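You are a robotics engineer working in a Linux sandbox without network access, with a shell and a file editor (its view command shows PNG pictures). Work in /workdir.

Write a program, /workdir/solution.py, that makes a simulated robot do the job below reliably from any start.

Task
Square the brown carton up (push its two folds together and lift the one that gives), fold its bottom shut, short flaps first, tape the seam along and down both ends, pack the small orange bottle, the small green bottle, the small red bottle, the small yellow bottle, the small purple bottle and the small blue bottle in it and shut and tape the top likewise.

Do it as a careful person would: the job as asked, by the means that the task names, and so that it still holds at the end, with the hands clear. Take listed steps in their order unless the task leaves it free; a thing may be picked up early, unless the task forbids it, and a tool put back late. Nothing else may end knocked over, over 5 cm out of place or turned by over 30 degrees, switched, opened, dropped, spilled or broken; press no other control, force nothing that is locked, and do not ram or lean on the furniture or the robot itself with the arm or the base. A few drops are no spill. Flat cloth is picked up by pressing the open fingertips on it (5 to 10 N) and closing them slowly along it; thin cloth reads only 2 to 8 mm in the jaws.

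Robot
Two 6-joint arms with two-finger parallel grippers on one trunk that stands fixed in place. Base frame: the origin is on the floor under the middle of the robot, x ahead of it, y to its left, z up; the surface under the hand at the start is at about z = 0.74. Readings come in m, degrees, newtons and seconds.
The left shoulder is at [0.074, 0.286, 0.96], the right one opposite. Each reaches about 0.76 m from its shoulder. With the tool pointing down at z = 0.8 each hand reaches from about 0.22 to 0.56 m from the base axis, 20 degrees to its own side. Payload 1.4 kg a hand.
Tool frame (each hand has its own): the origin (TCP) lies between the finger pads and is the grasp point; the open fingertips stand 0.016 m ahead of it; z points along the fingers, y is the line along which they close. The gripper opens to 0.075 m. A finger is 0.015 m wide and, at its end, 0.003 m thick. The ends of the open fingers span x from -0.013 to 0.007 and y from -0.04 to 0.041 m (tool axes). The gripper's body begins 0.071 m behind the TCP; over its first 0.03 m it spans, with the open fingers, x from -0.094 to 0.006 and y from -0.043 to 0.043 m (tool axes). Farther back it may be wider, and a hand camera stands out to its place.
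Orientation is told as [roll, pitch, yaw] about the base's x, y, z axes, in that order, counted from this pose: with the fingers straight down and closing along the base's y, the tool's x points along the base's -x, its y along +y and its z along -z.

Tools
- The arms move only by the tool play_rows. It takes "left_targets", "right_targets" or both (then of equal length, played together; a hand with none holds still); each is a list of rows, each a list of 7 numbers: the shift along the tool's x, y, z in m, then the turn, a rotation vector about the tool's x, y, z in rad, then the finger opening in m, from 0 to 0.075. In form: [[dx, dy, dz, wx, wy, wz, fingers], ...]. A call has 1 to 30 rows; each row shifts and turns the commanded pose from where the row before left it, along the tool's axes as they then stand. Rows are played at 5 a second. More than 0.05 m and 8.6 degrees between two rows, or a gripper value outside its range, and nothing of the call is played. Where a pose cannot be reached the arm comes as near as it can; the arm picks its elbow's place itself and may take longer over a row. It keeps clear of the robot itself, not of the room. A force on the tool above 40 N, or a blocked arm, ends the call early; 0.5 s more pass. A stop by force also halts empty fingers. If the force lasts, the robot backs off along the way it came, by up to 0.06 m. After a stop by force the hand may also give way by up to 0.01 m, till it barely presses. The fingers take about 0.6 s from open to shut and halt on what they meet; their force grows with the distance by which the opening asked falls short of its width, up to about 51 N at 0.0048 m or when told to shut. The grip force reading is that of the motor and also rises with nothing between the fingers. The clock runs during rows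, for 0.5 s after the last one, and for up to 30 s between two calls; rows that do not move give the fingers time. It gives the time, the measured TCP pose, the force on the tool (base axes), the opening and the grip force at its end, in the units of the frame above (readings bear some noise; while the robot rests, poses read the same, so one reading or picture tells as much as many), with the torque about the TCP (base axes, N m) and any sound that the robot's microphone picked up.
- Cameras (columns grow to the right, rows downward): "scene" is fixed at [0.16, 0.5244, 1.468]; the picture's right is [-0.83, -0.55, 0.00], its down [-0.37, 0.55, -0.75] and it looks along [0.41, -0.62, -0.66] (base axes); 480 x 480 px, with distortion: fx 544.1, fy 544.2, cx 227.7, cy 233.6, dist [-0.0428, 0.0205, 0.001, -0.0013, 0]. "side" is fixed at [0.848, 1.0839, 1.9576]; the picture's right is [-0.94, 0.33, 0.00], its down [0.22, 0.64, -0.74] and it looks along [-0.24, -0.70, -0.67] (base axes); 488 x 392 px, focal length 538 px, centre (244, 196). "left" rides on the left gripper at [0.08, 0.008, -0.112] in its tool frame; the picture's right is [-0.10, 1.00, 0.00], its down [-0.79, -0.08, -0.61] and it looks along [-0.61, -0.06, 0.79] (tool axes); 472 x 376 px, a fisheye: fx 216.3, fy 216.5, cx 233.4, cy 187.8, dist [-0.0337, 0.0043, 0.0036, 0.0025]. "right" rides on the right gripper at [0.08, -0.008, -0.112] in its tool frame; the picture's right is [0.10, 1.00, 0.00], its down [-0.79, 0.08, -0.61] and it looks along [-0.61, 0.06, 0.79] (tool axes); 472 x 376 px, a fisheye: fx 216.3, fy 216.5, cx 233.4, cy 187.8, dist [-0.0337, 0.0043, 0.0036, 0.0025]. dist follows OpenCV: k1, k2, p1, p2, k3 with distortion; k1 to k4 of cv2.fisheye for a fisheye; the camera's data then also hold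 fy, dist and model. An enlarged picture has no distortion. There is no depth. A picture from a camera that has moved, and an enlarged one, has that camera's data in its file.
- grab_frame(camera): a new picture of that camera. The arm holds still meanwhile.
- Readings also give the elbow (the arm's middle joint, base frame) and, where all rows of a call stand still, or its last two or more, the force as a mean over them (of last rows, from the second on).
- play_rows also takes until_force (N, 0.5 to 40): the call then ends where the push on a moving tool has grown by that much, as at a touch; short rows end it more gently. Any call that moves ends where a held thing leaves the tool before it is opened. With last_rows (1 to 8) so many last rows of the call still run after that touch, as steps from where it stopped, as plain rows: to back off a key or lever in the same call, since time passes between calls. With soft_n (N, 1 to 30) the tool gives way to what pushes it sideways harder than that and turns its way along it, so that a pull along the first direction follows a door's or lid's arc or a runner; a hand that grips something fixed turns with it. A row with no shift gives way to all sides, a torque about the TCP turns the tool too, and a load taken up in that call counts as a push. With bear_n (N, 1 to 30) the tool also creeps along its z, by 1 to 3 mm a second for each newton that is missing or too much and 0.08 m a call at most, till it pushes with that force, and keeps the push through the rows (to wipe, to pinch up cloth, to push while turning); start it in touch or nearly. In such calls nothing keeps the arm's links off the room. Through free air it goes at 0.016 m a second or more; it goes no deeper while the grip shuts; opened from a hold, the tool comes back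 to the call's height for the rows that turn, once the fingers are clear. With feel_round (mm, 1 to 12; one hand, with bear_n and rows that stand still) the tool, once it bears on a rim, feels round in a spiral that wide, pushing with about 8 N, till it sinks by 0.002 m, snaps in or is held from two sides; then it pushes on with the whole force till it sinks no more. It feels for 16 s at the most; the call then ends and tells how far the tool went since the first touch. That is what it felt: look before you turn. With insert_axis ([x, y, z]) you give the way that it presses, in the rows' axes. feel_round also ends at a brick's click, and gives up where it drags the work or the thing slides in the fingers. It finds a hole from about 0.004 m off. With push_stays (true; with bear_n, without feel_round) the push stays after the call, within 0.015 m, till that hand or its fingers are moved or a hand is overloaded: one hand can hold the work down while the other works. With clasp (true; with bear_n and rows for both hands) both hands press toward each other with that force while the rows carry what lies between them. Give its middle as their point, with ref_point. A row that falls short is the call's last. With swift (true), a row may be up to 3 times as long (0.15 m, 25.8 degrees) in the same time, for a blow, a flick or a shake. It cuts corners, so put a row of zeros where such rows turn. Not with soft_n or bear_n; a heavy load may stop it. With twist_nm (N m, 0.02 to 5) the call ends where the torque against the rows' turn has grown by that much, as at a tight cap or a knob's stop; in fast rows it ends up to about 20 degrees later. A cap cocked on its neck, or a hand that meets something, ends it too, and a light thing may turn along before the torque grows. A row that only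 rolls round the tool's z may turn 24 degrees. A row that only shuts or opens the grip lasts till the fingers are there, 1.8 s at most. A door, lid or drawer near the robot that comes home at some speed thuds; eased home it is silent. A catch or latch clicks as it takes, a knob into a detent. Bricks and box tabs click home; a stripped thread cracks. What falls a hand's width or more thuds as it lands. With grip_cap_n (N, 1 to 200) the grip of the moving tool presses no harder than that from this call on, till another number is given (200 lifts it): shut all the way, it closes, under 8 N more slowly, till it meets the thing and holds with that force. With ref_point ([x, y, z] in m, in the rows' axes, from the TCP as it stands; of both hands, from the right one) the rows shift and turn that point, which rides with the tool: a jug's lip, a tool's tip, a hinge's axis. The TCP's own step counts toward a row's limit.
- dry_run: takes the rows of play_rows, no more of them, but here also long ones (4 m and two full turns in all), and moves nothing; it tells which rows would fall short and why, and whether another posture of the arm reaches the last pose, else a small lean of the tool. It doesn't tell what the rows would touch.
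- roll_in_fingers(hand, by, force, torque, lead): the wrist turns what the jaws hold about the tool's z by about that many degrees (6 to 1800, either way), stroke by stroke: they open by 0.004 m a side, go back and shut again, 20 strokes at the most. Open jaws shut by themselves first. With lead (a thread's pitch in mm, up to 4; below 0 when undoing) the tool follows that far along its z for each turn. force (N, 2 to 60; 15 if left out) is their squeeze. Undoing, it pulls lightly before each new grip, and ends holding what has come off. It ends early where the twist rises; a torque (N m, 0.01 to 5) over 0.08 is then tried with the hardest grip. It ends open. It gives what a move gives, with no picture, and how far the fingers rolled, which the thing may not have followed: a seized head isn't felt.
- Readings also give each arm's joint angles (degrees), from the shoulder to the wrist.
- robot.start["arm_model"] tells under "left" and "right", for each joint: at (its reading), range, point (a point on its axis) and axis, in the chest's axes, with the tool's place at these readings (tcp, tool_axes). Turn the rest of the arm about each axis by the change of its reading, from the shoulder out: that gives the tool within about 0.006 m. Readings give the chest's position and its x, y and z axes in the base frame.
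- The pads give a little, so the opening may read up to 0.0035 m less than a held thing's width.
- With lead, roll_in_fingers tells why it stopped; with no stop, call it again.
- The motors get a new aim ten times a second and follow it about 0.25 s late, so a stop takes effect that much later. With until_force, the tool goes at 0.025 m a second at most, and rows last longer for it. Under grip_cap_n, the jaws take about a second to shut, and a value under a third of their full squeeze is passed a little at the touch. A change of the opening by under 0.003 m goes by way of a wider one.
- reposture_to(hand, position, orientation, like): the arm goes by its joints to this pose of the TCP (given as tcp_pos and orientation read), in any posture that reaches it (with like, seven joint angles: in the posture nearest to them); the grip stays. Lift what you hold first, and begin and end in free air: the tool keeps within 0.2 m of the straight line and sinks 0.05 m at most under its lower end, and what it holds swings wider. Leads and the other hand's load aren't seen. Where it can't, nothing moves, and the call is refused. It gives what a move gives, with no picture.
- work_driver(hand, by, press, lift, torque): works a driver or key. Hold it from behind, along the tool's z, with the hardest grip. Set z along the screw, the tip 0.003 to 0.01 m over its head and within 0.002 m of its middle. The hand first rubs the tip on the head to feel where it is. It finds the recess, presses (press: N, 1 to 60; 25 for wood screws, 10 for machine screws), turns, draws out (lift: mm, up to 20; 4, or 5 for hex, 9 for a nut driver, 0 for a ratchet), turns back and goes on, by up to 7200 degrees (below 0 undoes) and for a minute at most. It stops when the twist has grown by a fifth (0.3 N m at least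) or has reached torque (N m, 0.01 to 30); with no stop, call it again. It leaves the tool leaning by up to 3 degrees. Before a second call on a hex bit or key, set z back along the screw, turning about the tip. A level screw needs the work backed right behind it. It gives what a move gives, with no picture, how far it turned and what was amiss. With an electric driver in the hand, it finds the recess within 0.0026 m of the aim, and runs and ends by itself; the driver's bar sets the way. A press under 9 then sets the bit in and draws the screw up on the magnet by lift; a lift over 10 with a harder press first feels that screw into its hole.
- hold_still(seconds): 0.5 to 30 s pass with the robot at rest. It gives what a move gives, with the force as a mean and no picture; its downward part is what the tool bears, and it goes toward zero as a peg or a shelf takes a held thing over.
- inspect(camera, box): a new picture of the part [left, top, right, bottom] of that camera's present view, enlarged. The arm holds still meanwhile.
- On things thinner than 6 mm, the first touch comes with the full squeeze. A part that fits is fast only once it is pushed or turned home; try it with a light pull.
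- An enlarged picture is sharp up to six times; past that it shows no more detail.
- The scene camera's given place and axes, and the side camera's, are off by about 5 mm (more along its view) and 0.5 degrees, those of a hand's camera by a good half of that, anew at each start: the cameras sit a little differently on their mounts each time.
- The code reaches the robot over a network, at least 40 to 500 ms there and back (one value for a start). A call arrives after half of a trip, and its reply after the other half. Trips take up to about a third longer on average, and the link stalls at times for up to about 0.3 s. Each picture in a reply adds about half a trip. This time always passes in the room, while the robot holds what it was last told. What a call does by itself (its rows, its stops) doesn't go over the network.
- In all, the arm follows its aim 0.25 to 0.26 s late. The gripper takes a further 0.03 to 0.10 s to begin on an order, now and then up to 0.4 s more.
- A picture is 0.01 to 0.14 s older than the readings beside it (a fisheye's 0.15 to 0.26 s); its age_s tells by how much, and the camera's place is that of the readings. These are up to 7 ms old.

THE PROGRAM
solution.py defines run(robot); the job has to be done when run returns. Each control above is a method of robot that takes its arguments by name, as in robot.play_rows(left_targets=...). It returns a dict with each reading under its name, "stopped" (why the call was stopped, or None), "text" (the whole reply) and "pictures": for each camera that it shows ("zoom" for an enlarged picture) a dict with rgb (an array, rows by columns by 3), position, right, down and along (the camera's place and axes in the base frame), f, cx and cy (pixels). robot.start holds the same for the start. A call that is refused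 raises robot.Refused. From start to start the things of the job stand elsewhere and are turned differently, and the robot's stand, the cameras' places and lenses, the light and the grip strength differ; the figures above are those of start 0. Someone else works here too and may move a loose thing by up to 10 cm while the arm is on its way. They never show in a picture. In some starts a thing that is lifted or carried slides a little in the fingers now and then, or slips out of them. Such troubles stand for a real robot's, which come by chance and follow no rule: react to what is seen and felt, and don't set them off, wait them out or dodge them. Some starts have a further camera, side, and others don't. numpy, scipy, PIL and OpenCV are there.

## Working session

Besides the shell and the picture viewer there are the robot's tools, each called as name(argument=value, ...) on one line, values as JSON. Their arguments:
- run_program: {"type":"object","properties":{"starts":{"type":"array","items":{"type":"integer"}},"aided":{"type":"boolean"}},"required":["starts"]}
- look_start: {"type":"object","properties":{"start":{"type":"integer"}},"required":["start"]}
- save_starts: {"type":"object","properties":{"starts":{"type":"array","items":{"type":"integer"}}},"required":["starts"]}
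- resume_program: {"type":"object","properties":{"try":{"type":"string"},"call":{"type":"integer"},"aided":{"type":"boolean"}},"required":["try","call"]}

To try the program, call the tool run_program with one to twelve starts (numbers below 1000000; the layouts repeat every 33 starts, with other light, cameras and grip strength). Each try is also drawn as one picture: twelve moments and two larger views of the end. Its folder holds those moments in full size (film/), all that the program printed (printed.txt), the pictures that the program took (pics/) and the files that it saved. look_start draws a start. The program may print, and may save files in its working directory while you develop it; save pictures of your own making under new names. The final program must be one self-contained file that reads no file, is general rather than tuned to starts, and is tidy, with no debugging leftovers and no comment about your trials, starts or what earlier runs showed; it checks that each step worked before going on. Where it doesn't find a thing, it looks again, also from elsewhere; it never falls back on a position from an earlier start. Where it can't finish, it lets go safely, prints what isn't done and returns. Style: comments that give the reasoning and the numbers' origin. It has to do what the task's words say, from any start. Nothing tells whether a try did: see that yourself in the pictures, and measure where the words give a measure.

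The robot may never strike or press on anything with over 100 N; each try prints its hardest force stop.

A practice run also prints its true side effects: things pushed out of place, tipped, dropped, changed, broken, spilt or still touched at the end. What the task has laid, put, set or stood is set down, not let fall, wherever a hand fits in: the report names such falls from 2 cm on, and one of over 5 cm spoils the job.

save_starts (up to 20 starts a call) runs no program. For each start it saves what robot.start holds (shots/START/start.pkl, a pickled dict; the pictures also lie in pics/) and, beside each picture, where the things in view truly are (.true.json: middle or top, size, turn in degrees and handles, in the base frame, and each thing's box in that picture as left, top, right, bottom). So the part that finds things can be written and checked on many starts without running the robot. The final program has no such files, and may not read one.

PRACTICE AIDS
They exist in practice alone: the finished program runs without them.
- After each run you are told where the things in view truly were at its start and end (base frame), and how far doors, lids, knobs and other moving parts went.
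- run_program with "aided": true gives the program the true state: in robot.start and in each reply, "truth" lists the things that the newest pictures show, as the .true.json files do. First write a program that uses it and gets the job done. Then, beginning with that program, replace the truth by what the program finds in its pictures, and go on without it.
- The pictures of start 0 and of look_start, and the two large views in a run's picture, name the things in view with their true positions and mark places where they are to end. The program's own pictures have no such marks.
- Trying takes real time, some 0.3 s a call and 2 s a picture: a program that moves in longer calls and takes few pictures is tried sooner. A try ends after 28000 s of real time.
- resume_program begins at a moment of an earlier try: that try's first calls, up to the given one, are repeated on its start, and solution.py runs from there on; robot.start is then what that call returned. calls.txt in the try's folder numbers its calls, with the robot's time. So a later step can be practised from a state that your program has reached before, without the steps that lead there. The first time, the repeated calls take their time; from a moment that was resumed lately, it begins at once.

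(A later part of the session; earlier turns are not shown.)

```bash
cd /workdir; ls src tools; wc -l src/*.py
```

```text
src:
base.py
dbg.py
devrun.py
gun.py
head.py
job1.py
job2.py
main.py
old
see.py

tools:
a.py
an.py
b.py
bt.py
c.py
cal.py
cam.py
dev
ed.py
ends
eyes.py
far
final
fitc.py
fl.py
folds
gaps.py
h.py
jq.py
last
lat
lay.py
looks
mk
mm
mo
mock.py
mont.py
nw
o
off.py
opt.py
ov.py
peek.py
pk.py
q.py
redo.py
settles
show
slips
strokes
sum
t.py
t2.py
tp
tr.py
trace.py
vis.py
wt.py
   511 src/base.py
   119 src/dbg.py
    31 src/devrun.py
    37 src/gun.py
     9 src/head.py
   578 src/job1.py
   655 src/job2.py
    14 src/main.py
   383 src/see.py
  2337 total
```

```bash
cd /workdir; sed -n 1,140p src/job1.py
```

```text
def check(ok, otherwise):
    if not ok:
        raise Trouble(otherwise)


def reach(hand, p):
    return np.hypot(p[0] - 0.06, p[1] - 0.3 * SIDE[hand])


def aimed(hand, p, lean, turn=0.0):
    return at(p, reaching(hand, p, lean, turn))


def backed(T, by):
    return T @ pose(-by * Z)


def rests(eye):
    """At rest the left arm is out of the sight of the scene camera at eye, which stands to the left, and the right hand overlooks the bottles."""
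    sight = np.linspace(eye, grid((0.3, 0.55), (-0.1, 0.15), 0.8), 40).reshape(-1, 3), 0.0
    left = {a: aimed("left", vec(0.06 + 0.27 * cosd(a), 0.3 + 0.27 * sind(a), 0.98), 15) for a in (68, 77, 85, 100)}
    least = max(left, key=lambda a: min(apart(body("left", left[a]), sight), 0.01) - a / 2000)
    return {"left": left[least], "right": aimed("right", vec(0.29, -0.38, 0.98), 12, 25)}


def rest(A, *hands):
    for hand in hands:
        A.travel(hand, A.rests[hand], OPEN)


def peer(A, hand, p, normal):
    """Brings a hand's camera to where it sees p ahead of its fingers, from 0.22 m and from the side that normal points to."""
    free, chance, best = A.freedom(hand, OPEN), np.random.default_rng(0), (-9, ik(hand, A.goal[hand]))
    for _ in range(2500):
        q = best[1] + chance.normal(size=6) * chance.choice((2, 6, 20))
        T = fk(hand, q)
        d = apply(T, EYE) - p
        x, y, z = -unit(d) @ T[:3, :3]
        merit = min(unit(d) @ normal, 0.65) + 3 * min(0.15 - abs(x + 0.17), 0.55 - abs(y), z, 0) - 2 * abs(np.linalg.norm(d) - 0.22)
        if merit > best[0] and T[2, 3] > TABLE + 0.14 and free(T).min() > 0.035:
            best = merit, q
    A.travel(hand, fk(hand, best[1]), OPEN)


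def overlook(A, S, hand, y, lean=20, ahead=0.0):
    """Holds the hand's camera over the table. It looks 37 degrees ahead of the fingers, so only an upright hand sees the near edge."""
    T, free = at(vec(min(S.edge + 0.08, 0.4) + 0.002 * lean + ahead, y, 0.94), tool(lean, 0, 100 * (y - 0.3 * SIDE[hand]))), A.freedom(hand, OPEN)
    places = [shifted(T, d) for d in grid((0, -ahead / 2, -ahead), SIDE[hand] * vec(0, 0.06, 0.12), (0, 0.04, 0.08))]
    A.travel(hand, max(places, key=lambda T: min(free(T).min(), 0.02)), OPEN)


def lookouts(A, S, hand, ys):
    """Yields the cameras to look with: the scene camera and the hand's, again and again from other places."""
    yield from (hand, "scene")
    for place in [*zip(ys, (3, 30, 30, 3)), *S.chance.uniform((min(ys), 5, 0.04), (max(ys), 25, 0.16), (4, 3))]:
        overlook(A, S, hand, *place)
        yield from (hand, "scene")


def flat(S):
    """Where the flat carton lies: on the table under the middle of its lower long wall, x toward the farther fold."""
    return S.rim @ inv(FLAT)


def lies_flat(S):
    return S.angles[0] < 45 and S.rim[2, 2] < 0.5


def slotted(S, cam, x):
    """How plainly a picture shows dark slots between the flat carton's upper flaps, at x."""
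    P = grid(x + np.linspace(-0.01, 0.01, 21), np.outer((-1, 1), np.linspace(0.07, 0.108, 8)).ravel(), 0.009)
    light, card = (sample(cam[k], project(cam, apply(flat(S), P)).reshape(21, -1, 2)) for k in ("light", "card"))
    shown = card.mean(0) > 0.6
    across = light @ shown / (shown.sum() + 2)
    return np.median(across) - across.min()


def find_flat(A, S):
    for hand, y in (("right", -0.15), ("left", 0.15), ("right", -0.05)):
        overlook(A, S, hand, y)
        S.rim, S.angles = pose(TABLE * Z, rot(Z, -90)) @ FLAT, np.r_[2, np.zeros(8)]
        # The outline is nearly the same a quarter turn on, and quite the same half a turn on. The slots lie 0.11 m from one fold only.
        for name in (hand, "scene"):
            S.find(S.view(name))
            S.maybe += [(turned(S.rim, apply(flat(S), WIDE * X), Z, a), S.angles) for a in (0, 90)]
        with contextlib.suppress(Trouble):
            if sum(slotted(S, cam, 0.082) - slotted(S, cam, 0.028) for cam in S.look("scene", hand, shift=2, angles=np.zeros(5)).values()) > 0:
                S.rim = turned(S.rim, apply(flat(S), WIDE * X), Z, 180)
            return
        rest(A, hand)
    raise Trouble("the carton is not to be seen")


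def find_gun(A, S):
    for name in lookouts(A, S, "left", (0.3, 0.4, 0.15, 0.1)):
        S.gun = gun_in(S.view(name))
        if S.gun is not None:
            return
    raise Trouble("the tape gun is not to be seen")


def spot_bottles(S, cam):
    """Notes the bottles that a picture shows standing on the table. Away from its known place, a bottle's colour has to be plain."""
    others = gun_solids(S.gun) + ([] if lies_flat(S) else S.solids())
    found = [(cap, size, shares) for cap, size, shares in bottles_in(cam) if S.edge - 0.06 < cap[0] < S.edge + 0.45 and
             (cam.get("model") != "fisheye" or np.linalg.norm(cap - cam["position"]) < 0.42) and room((cap[None] - 0.09 * Z, 0), others) > 0.008]
    score = np.zeros((len(found), len(HUES)))
    for i, (cap, size, shares) in enumerate(found):
        for k, colour in enumerate(HUES):
            if colour in S.bottles:
                way = np.linalg.norm(cap - S.bottles[colour])
                score[i, k] = 1 + shares[k] if way < 0.035 else shares[k] * (1 - 2 * abs(size - 1)) * (way < 0.13) - 0.5
            elif colour not in S.packed and colour not in S.fallen:
                score[i, k] = shares[k] * (1 - 2 * abs(size - 1))
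    seen = {list(HUES)[k]: found[i][:2] for i, k in zip(*linear_sum_assignment(score.clip(0), maximize=True)) if score[i, k] > 0.1}
    S.bottles.update({colour: level(cap) + CAP_LEVEL * Z for colour, (cap, _) in seen.items()})
    spotted(S, "right" if cam.get("model") == "fisheye" else "scene", cam, seen)  # DBG
    return {colour: cap for colour, (cap, _) in seen.items()}


def spot_fallen(S, cams, colour, low, high, least=0.17):
    """In plain view a bottle scores 0.45 with its label up, else over 0.6; of several views, it may be hidden in most."""
    others = [[bottle_solid(cap)] for cap in S.bottles.values()] + ([] if lies_flat(S) else [S.solids()])
    score, M = lying_in(cams, colour, low, high, others)
    if score > least:
        S.fallen[colour] = M


def find_bottles(A, S):
    """Finds every bottle that is not yet packed, and stands up those that have fallen."""
    def missing():
        return [colour for colour in HUES if colour not in {**S.bottles, **S.fallen, **S.packed}]

    rest(A, "left")
    for again in range(12):
        cams = []
        for name in lookouts(A, S, "right", (-0.33, -0.28, -0.1, -0.12)):
            cams.append(S.view(name))
```

```bash
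cd /workdir; grep -n "^def \|^class " src/job2.py; sed -n '/^def roll_tape/,/^def clasp/p' src/job2.py
```

```text
11:def gun_stand(S):
17:def take_gun(A, S, grip):
44:def put_gun(A, S, G, grip):
59:def ready_gun(A, S):
65:def return_gun(A, S):
72:def facing(flap, angle):
76:def flap_point(flap, angle, along, depth, off):
82:class Fold:
163:def from_left(lean):
168:def spread(A, S, hand, flap):
184:def fold_short(A, S):
209:def right_fold(S):
217:def cover(A, S, right):
234:def straddle(S):
241:def fold_long(A, S, right):
264:def roll_tape(A, S, seat, offset):
369:def taped(S, cam, xs, zs):
376:def seam_taped(S):
380:def tape(A, S):
395:def is_taped(A, S):
409:def clasp(A, S, depth, roll=0.0, squeeze=4.5):
456:def astray(S):
461:def arrange(A, S):
474:def shut(A, S):
500:def turn_over(A, S):
511:def next_slot(S):
520:def standing(S, hold, foot, tilt, yaw):
526:def roomiest(S, hold, foot, yaws=(0, 20, -20, 45, 70, 90)):
544:def stow(A, S, colour):
588:def pack(A, S):
595:def worked(step, A, *more):
606:def withdraw(A, hand):
612:def let_go(A, S):
627:def take_stock(A, S):
650:def achieved(step, A, S):
def roll_tape(A, S, seat, offset):
    """Rolls one strip up the near end, along the seam and down the far end. Returns False, with the flaps still held, if it could not begin."""
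    seam, grip = S.rim @ pose(-offset * Y, rot(Z, 180)), WORK_GRIP
    ahead, end, top = seam[:3, 0].copy(), LONG + CARD + ROLLER_ROUND, CARD + ROLLER_ROUND

    def gun(s, z, lean):
        # Where the arm hardly reaches, the gun may run 8 degrees askew and lean 6 less. Under 42 degrees its blade would scrape the far end.
        ways = [rot(Z, 8 * k) @ rot(Y, lean - 6 * k) @ np.column_stack([-Z, -X, Y]) for k in np.linspace(0, float(lean > 45), 7)]
        # Low on the near end the tilt yields to the wrist, which needs 13 degrees before its limit to press and to bear the gun.
        for aside in np.arange(tilt * np.interp(lean, (-24, -10, 5), (1, 0.6, 0)), -7, -1):
            T = max((seam @ at(vec(s, 0, z), rot(X, -aside) @ R, ROLLER) @ grip for R in ways), key=lambda T: min(ik("left", T)[2], 30))
            if ik("left", T)[3] > -75.5:
                break
        return T

    def roller():
        return apply(inv(seam), A.tip("left"))

    def give_up():
        # A stub of tape has to be parted while the right hand still holds the carton.
        A.both([shifted(A.goal["left"], d * seam[:3, 1] - 0.015 * ahead - A.miss("left")) for d in (0, 0.13)], None, (NONE, -13 * Z), speed=0.04)
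        return False

    def roll(place, push, hold, face=None, speed=0.025):
        paths = {"left": A.path("left", gun(*place), push=push, speed=speed, spin=15), "right": A.path("right", push=hold)}
        try:
            A.play(paths) if face is None else A.follow(paths, "left", normal=face)
        except Trouble:
            # The tape ties the gun to the carton, so the stroke goes on after a stop.
            check(A.width("left") > 0.015, "the tape gun has slipped from the hand")
        state(A, "roll %s" % (apply(inv(seam), A.tip("left")) * 1000).round(), ["left"])  # DBG
        if face is not None:
            # The roller has felt where the face truly is. Going on from there keeps the push what it should be.
            felt = -np.clip(A.miss("left") @ face, -0.005, 0.005) * face
            seam[:], A.goal["left"] = shifted(seam, felt), shifted(A.goal["left"], felt)

    # The seam points nearly at the right elbow, so the gun tilts till its handle is sure to pass that.
    for tilt in range(9):
        handle = apply(gun(-end, -0.01, -24), A.held["left"][-2:, :3]), GUN_BALLS[-2:, 3]
        if apart(handle, body("right", A.read("right"), OPEN)) > 0.042:
            break
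    print("   tilt", tilt)  # DBG
    A.travel("left", gun(-end - 0.03, -0.06, -24))
    # The gun may have swung between the pads. Up to 8 degrees are allowed for, since the roller lays no tape beside the seam.
    slid = roll_in(S.view("left"), A.read("left") @ inv(WORK_GRIP)) - seat
    print("   slid", (seat * 1000).round(1), (slid * 1000).round(1))  # DBG
    if MOCK: slid = NONE  # DBG
    if np.linalg.norm(slid) > 0.012:
        return False
    grip = turned(grip, grip[:3, 3], Y, atan2d(0.8 * slid[2] + 0.55 * np.clip(seat[2], -0.006, 0.006), ROLL[0] - grip[0, 3]))
    A.point["left"] = apply(inv(grip), ROLLER)
    A.move("left", gun(-end - 0.01, -0.06, -24), speed=0.05)
    A.settle("left")
    roll((-end, -0.06, -24), 5.5 * ahead, -13 * Z - 3 * ahead, ahead, speed=0.02)
    A.heard = ""
    for z in (-0.035, -0.008):
        roll((-end, z, -24), 5.5 * ahead + Z, -13 * Z - 3 * ahead, ahead)
    # The tape rips off the roll once for every 0.02 m.
    if roller()[2] < -0.035 or "rip" not in A.heard and not MOCK:
        return give_up()
    roll((-end, top + 0.002, -15), 2.5 * ahead + Z, -13 * Z)
    # The tape holds the roller back, and a roller that presses down before it is well over the edge drops back behind it.
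    for pull in (1, 2.5, 4, 5.5):
        roll((pull / 500 - 0.075, top + 0.006, -10), pull * ahead + (pull - 1) / 2 * Z, -13 * Z)
        if roller()[0] > -0.07:
            break
    A.trim["left"] = level(A.trim["left"])
    roll((-0.07, top, -10), pull * ahead - 8 * Z, -13 * Z, Z, speed=0.02)
    if roller()[2] < 0:
        return give_up()
    roll((-0.05, top, -10), 2 * ahead - 9 * Z, -13 * Z, Z)
    # The roller and the tape now hold the flaps, and the right hand makes way.
    A.ease_off("right")
    A.move("right", backed(A.goal["right"], 0.04), speed=0.05)
    behind = S.rim @ at(vec(0.02, 0.04, CARD), rot(Z, 250) @ rot(Y, -28) @ DOWN)
    A.travel("right", shifted(behind, 0.03 * Z - 0.08 * seam[:3, 1]), 0)
    for s, lean in ((-0.012, 5), (0.022, 15), (0.046, 34), (0.064, 52)):
        roll((s, top, lean), 2 * ahead - 9 * Z, NONE, Z)
    A.travel("right", shifted(behind, 0.015 * Z))
    A.settle("right", 0.003)
    A.move("right", behind, push=-14 * Z, speed=0.03)
    # The strip breaks where the roller skips more than 0.04 m. So it presses till it drops over the edge, and again right below that.
    for s in (LONG + 0.002, LONG + 0.011, LONG + 0.02):
        if roller()[2] > 0.004:
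            roll((s, top, 52), 2 * ahead - 7 * Z, -14 * Z)
    A.trim["left"] = NONE
    roll((end, -0.017, 53), -ahead, ahead / 2 - 14 * Z, ahead)
    for z, down in ((-0.018, 1.5), (-0.045, 2), (-0.064, 2)):
        before, pressed = A.heard, ((end, z, 53), -6 * ahead - down * Z, 3 * ahead - 14 * Z, ahead)
        roll(*pressed)
        # Tape is laid only within 0.012 m of the seam, and the readings may be off by as much. So a silent roller seeks to both sides.
        for aside in (0.01, -0.02, 0.01):
            if A.heard == before and z > -0.05 and not MOCK:
                seam[:] = shifted(seam, aside * seam[:3, 1])
                roll((end + 0.004, z + 0.003, 53), NONE, -14 * Z)
                roll(*pressed)
    # Drawn 0.1 m away from the wall with the gun tipped back, the tape parts at the blade.
    for off, lean in ((0.02, 45), (0.04, 35), (0.065, 25), (0.09, 20), (0.11, 15), (0.13, 5)):
        if off < 0.12 or not A.heard.endswith("snap"):
            roll((end + off, -0.08 - off / 10, lean), NONE, -14 * Z, speed=0.03)
    A.ease_off("right")
    A.move("right", backed(A.goal["right"], 0.05), speed=0.06)
    return True


def taped(S, cam, xs, zs):
    """The share of the seam's points at xs and zs that tape covers. It has the card's hue, but 1.4 to 3 times its colour."""
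    colour = sample(cam["colour"], project(cam, apply(S.rim, grid(xs, 0, zs)[:, None] + grid(0, (-0.042, -0.007, 0.007, 0.042), 0))))
    print("   taped", np.median(colour[:, ::3]).round(2), (colour[:, 1:3].min(1) / np.median(colour[:, ::3])).round(1))  # DBG
    return (colour[:, 1:3].min(1) > 1.2 * np.median(colour[:, ::3])).mean()


def seam_taped(S):
    return taped(S, S.view("scene"), np.linspace(-0.07, 0.07, 8), CARD)


def tape(A, S):
    # The wrist gives way under the gun, which takes the roller 0.004 m to the left. If the tape does not hold there, it is tried to both sides.
    for offset in (-0.004, -0.004, -0.012, 0.004):
        seat = take_gun(A, S, WORK_GRIP)
        S.look("scene", "right", shift=0.7, turn=4, angles=(1, 0, 0, 3, 3))
        rolled = roll_tape(A, S, seat, offset)
        if rolled:
            rest(A, "right")
        put_gun(A, S, gun_stand(S), WORK_GRIP)
        if rolled:
            print("   heard", A.heard.replace("rip", "r").replace("snap", "S"))  # DBG
            return
    raise Trouble("the tape does not take hold")


def is_taped(A, S):
    """Looks whether tape runs along the whole seam, and 0.05 m down both ends."""
    rest(A, *HANDS)
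    S.look("scene", "right", shift=1, turn=4, angles=(1, 0, 0, 3, 3))
    if MOCK: return True  # DBG
    if seam_taped(S) < 0.8:
        return False
    for hand in HANDS:
        peer(A, hand, apply(S.rim, vec(-SIDE[hand] * LONG, 0, -0.03)), -SIDE[hand] * S.rim[:3, 0])
    cams = S.look(*HANDS, shift=0.7, turn=3, angles=(1, 0, 0, 0, 0))
    for hand in HANDS: taped(S, cams[hand], -SIDE[hand] * (LONG + CARD), np.arange(-0.04, -0.081, -0.005))  # DBG
    return min(taped(S, cams[hand], -SIDE[hand] * (LONG + CARD), np.linspace(-0.008, -0.052, 9)) for hand in HANDS) > 0.8


def clasp(A, S, depth, roll=0.0, squeeze=4.5):
```

```bash
cd /workdir; sed -n 1,95p src/job2.py; cat tools/eyes.py; cat tools/redo.py
```

```text
# The gun as balls, and the two grips on its handle. Only the second leaves the wrist room for the whole stroke.
GUN_BALLS = np.array([(*p, 0.031) for p in ROLL + ring(0.027, n=6)] + [(0.1, -0.025, 0, 0.028)] +
                     [(0.138, -0.045, z, 0.016) for z in (-0.014, 0.014)] + [(x, -0.018, 0, 0.017) for x in (-0.05, -0.08, -0.11, -0.14)])
CARRY_GRIP = at(vec(-0.052, -0.018, -0.018), rot(Y, -25) @ DOWN)
WORK_GRIP = at(vec(-0.047, -0.018, -0.018), rot(Z, 180) @ DOWN)
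GUN_WEIGHT, ROLLER_ROUND = 4.3, 0.012


def gun_stand(S):
    """Where the gun lies ready: at the table's edge, turned so far that the wrist gets round to the working grip."""
    p = vec(max(S.edge + 0.035, 0.31), min(0.27, S.gun_home[1, 3] - 0.045), TABLE + GUN_HEIGHT)
    return at(p, rot(Z, bearing("left", p) + 72), level(WORK_GRIP[:3, 3]))


def take_gun(A, S, grip):
    """Lifts the gun by its handle. For the working grip it returns where the roll was in the hand before that."""
    for _ in range(5):
        guess = S.gun
        A.travel("left", shifted(guess @ grip, 0.1 * Z), 0.06)
        S.gun = gun_in(S.view("left"))
        if S.gun is None:
            S.gun = guess
            find_gun(A, S)
        elif (gap(S.gun, guess) < vec(0.025, 12)).all():
            T = S.gun @ grip
            print("   gun", (S.gun[:3, 3] - TRUTH["blue tape gun"]["centre"]).round(3), round(yaw_of(S.gun) - TRUTH["blue tape gun"]["yaw"])) if not MOCK else 0  # DBG
            A.move("left", backed(T, 0.045), speed=0.08)
            A.settle("left")
            A.move("left", T, speed=0.06)
            A.settle("left")
            if 0.019 < A.fingers("left", 0) < 0.026 or MOCK:
                S.gun, S.gun_home, S.taken["left"] = None, S.gun if S.gun_home is None else S.gun_home, (S.gun, grip)
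                A.carry("left", np.c_[apply(inv(grip), GUN_BALLS[:, :3]), GUN_BALLS[:, 3]], weight=GUN_WEIGHT, middle=apply(inv(grip), 0.02 * X))
                seat = roll_in(S.view("left"), A.read("left") @ inv(grip)) if grip is WORK_GRIP else None
                A.move("left", shifted(T, 0.03 * Z), speed=0.06)
                state(A, "lifted", ["left"])  # DBG
                return seat
            A.fingers("left", 0.06)
    raise Trouble("the tape gun could not be gripped")


def put_gun(A, S, G, grip):
    A.point["left"] = TIP
    A.travel("left", shifted(G @ grip, 0.025 * Z))
    A.settle("left", 0.003)
    A.move("left", G @ grip, push=-GUN_WEIGHT * Z, speed=0.03)
    A.carry("left")
    A.push["left"] = NONE
    A.ease_off("left")
    A.fingers("left", 0.06)
    state(A, "put", ["left"])  # DBG
    S.gun = G
    A.move("left", [backed(G @ grip, 0.05), shifted(backed(G @ grip, 0.05), 0.05 * Z)], speed=0.08)
    find_gun(A, S)


def ready_gun(A, S):
    if S.gun_home is None or (gap(S.gun, gun_stand(S)) > vec(0.03, 10)).any():
        take_gun(A, S, CARRY_GRIP)
        put_gun(A, S, gun_stand(S), CARRY_GRIP)


def return_gun(A, S):
    take_gun(A, S, CARRY_GRIP)
    put_gun(A, S, S.gun_home, CARRY_GRIP)
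    check((gap(S.gun, S.gun_home) < vec(0.025, 15)).all(), "the tape gun is not back in its place")
    rest(A, *HANDS)


def facing(flap, angle):
    return OUT[flap] * cosd(angle) + Z * sind(angle)


def flap_point(flap, angle, along, depth, off):
    """A point at off over a flap's outer face, seen from the rim."""
    hinge = LONG * OUT[flap] - CARD * Z + along * Y if flap < RIGHT else WIDE * OUT[flap] + along * X
    return hinge + depth * facing(flap, angle + 90) + (CARD + off) * facing(flap, angle)


class Fold:
    """A fingertip's work on one flap. lean gives the tool's axes, seen from the rim, for each angle of the flap."""

    def __init__(self, S, hand, flap, along, depth, lean, finger=0.0):
        self.S, self.A, self.hand, self.other = S, S.arms, hand, HANDS[hand == "left"]
        self.flap, self.aim, self.spot, self.lean, self.finger = flap, vec(along, depth), vec(along, depth), lean, finger
        self.opening, self.rest = min(2 * abs(finger), OPEN), 0.0

    def corner(self, angle):
        return TIP + vec(-0.005 * np.tanh(4 * facing(self.flap, angle) @ self.lean(angle)[:, 0]), self.finger, 0)

    def place(self, angle, off=0.0):
        return self.S.rim @ at(flap_point(self.flap, angle, *self.spot, off), self.lean(angle), self.corner(angle))

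import glob,json,numpy as np
seen={}
for f in glob.glob('/workdir/runs/*/pics/000_scene.json')+glob.glob('/workdir/shots/*/pics/000_scene.json'):
    s=int(f.split('/')[3].split('start')[-1].split('_')[0]); d=json.load(open(f)); seen[s]=d
if __name__=='__main__':
    print(len(seen)); P=np.array([d['position'] for d in seen.values()]); usual=(P[:,1]<.7)&(P[:,1]>.3)
    print(P[usual].min(0),P[usual].max(0))
    for s,d in sorted(seen.items()):
        if not .3<d['position'][1]<.7: print(s,s%33,d['position'],np.round(d['along'],2),d['f'])
"""offline: restore(run,start,n) sets A,S to the state at call n; pics(...) feeds saved pictures"""
exec(open('/workdir/tools/off.py').read()); MOCK=False
import glob
from an import log
from cam import load
class Fake:
    def __init__(s): s.n=0; s.q={}
    def grab_frame(s,camera): return {'pictures':{camera:load(s.q[camera])}}
def restore(run,start,n):
    global L,D,PICS
    D='/workdir/runs/%03d_start%d'%(run,start); L=log(D)
    P=[p for p in sorted(glob.glob(D+'/pics/*.png'),key=lambda p:int(os.path.basename(p).split('_')[0])) if '/000_' not in p]
    G=[l for l in L if l['name'] in ('grab_frame','inspect')]; P=P[len(P)-len(G):]
    PICS={l['n']:p for l,p in zip(G,P)}
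    l=[l for l in L if l['n']==n][0]; vars(A).update(l['arms']); vars(S).update(l['sight']); TRUTH.clear(); TRUTH.update(l['truth'])
    A.last=[k for k in L if k['n']<=n and 'left_tcp_pos' in k['reply']][-1]['reply']; A.robot=Fake(); A.robot.n=n
def pics(*ns):
    A.robot.q={PICS[n].split('_')[-1][:-4]:PICS[n] for n in ns}; return list(A.robot.q)
def casts():
    for k in sorted(PICS)[:25]:
        n=PICS[k].split('_')[-1][:-4]
        if n in CAMERAS: sorted_out(load(PICS[k]),S.casts[n])
def mont(ns,cols=3,w=470): os.system('python3 /workdir/tools/mont.py /workdir/v/a.png %d %d '%(cols,w)+' '.join(PICS[n] if not isinstance(n,str) else n for n in ns))
```

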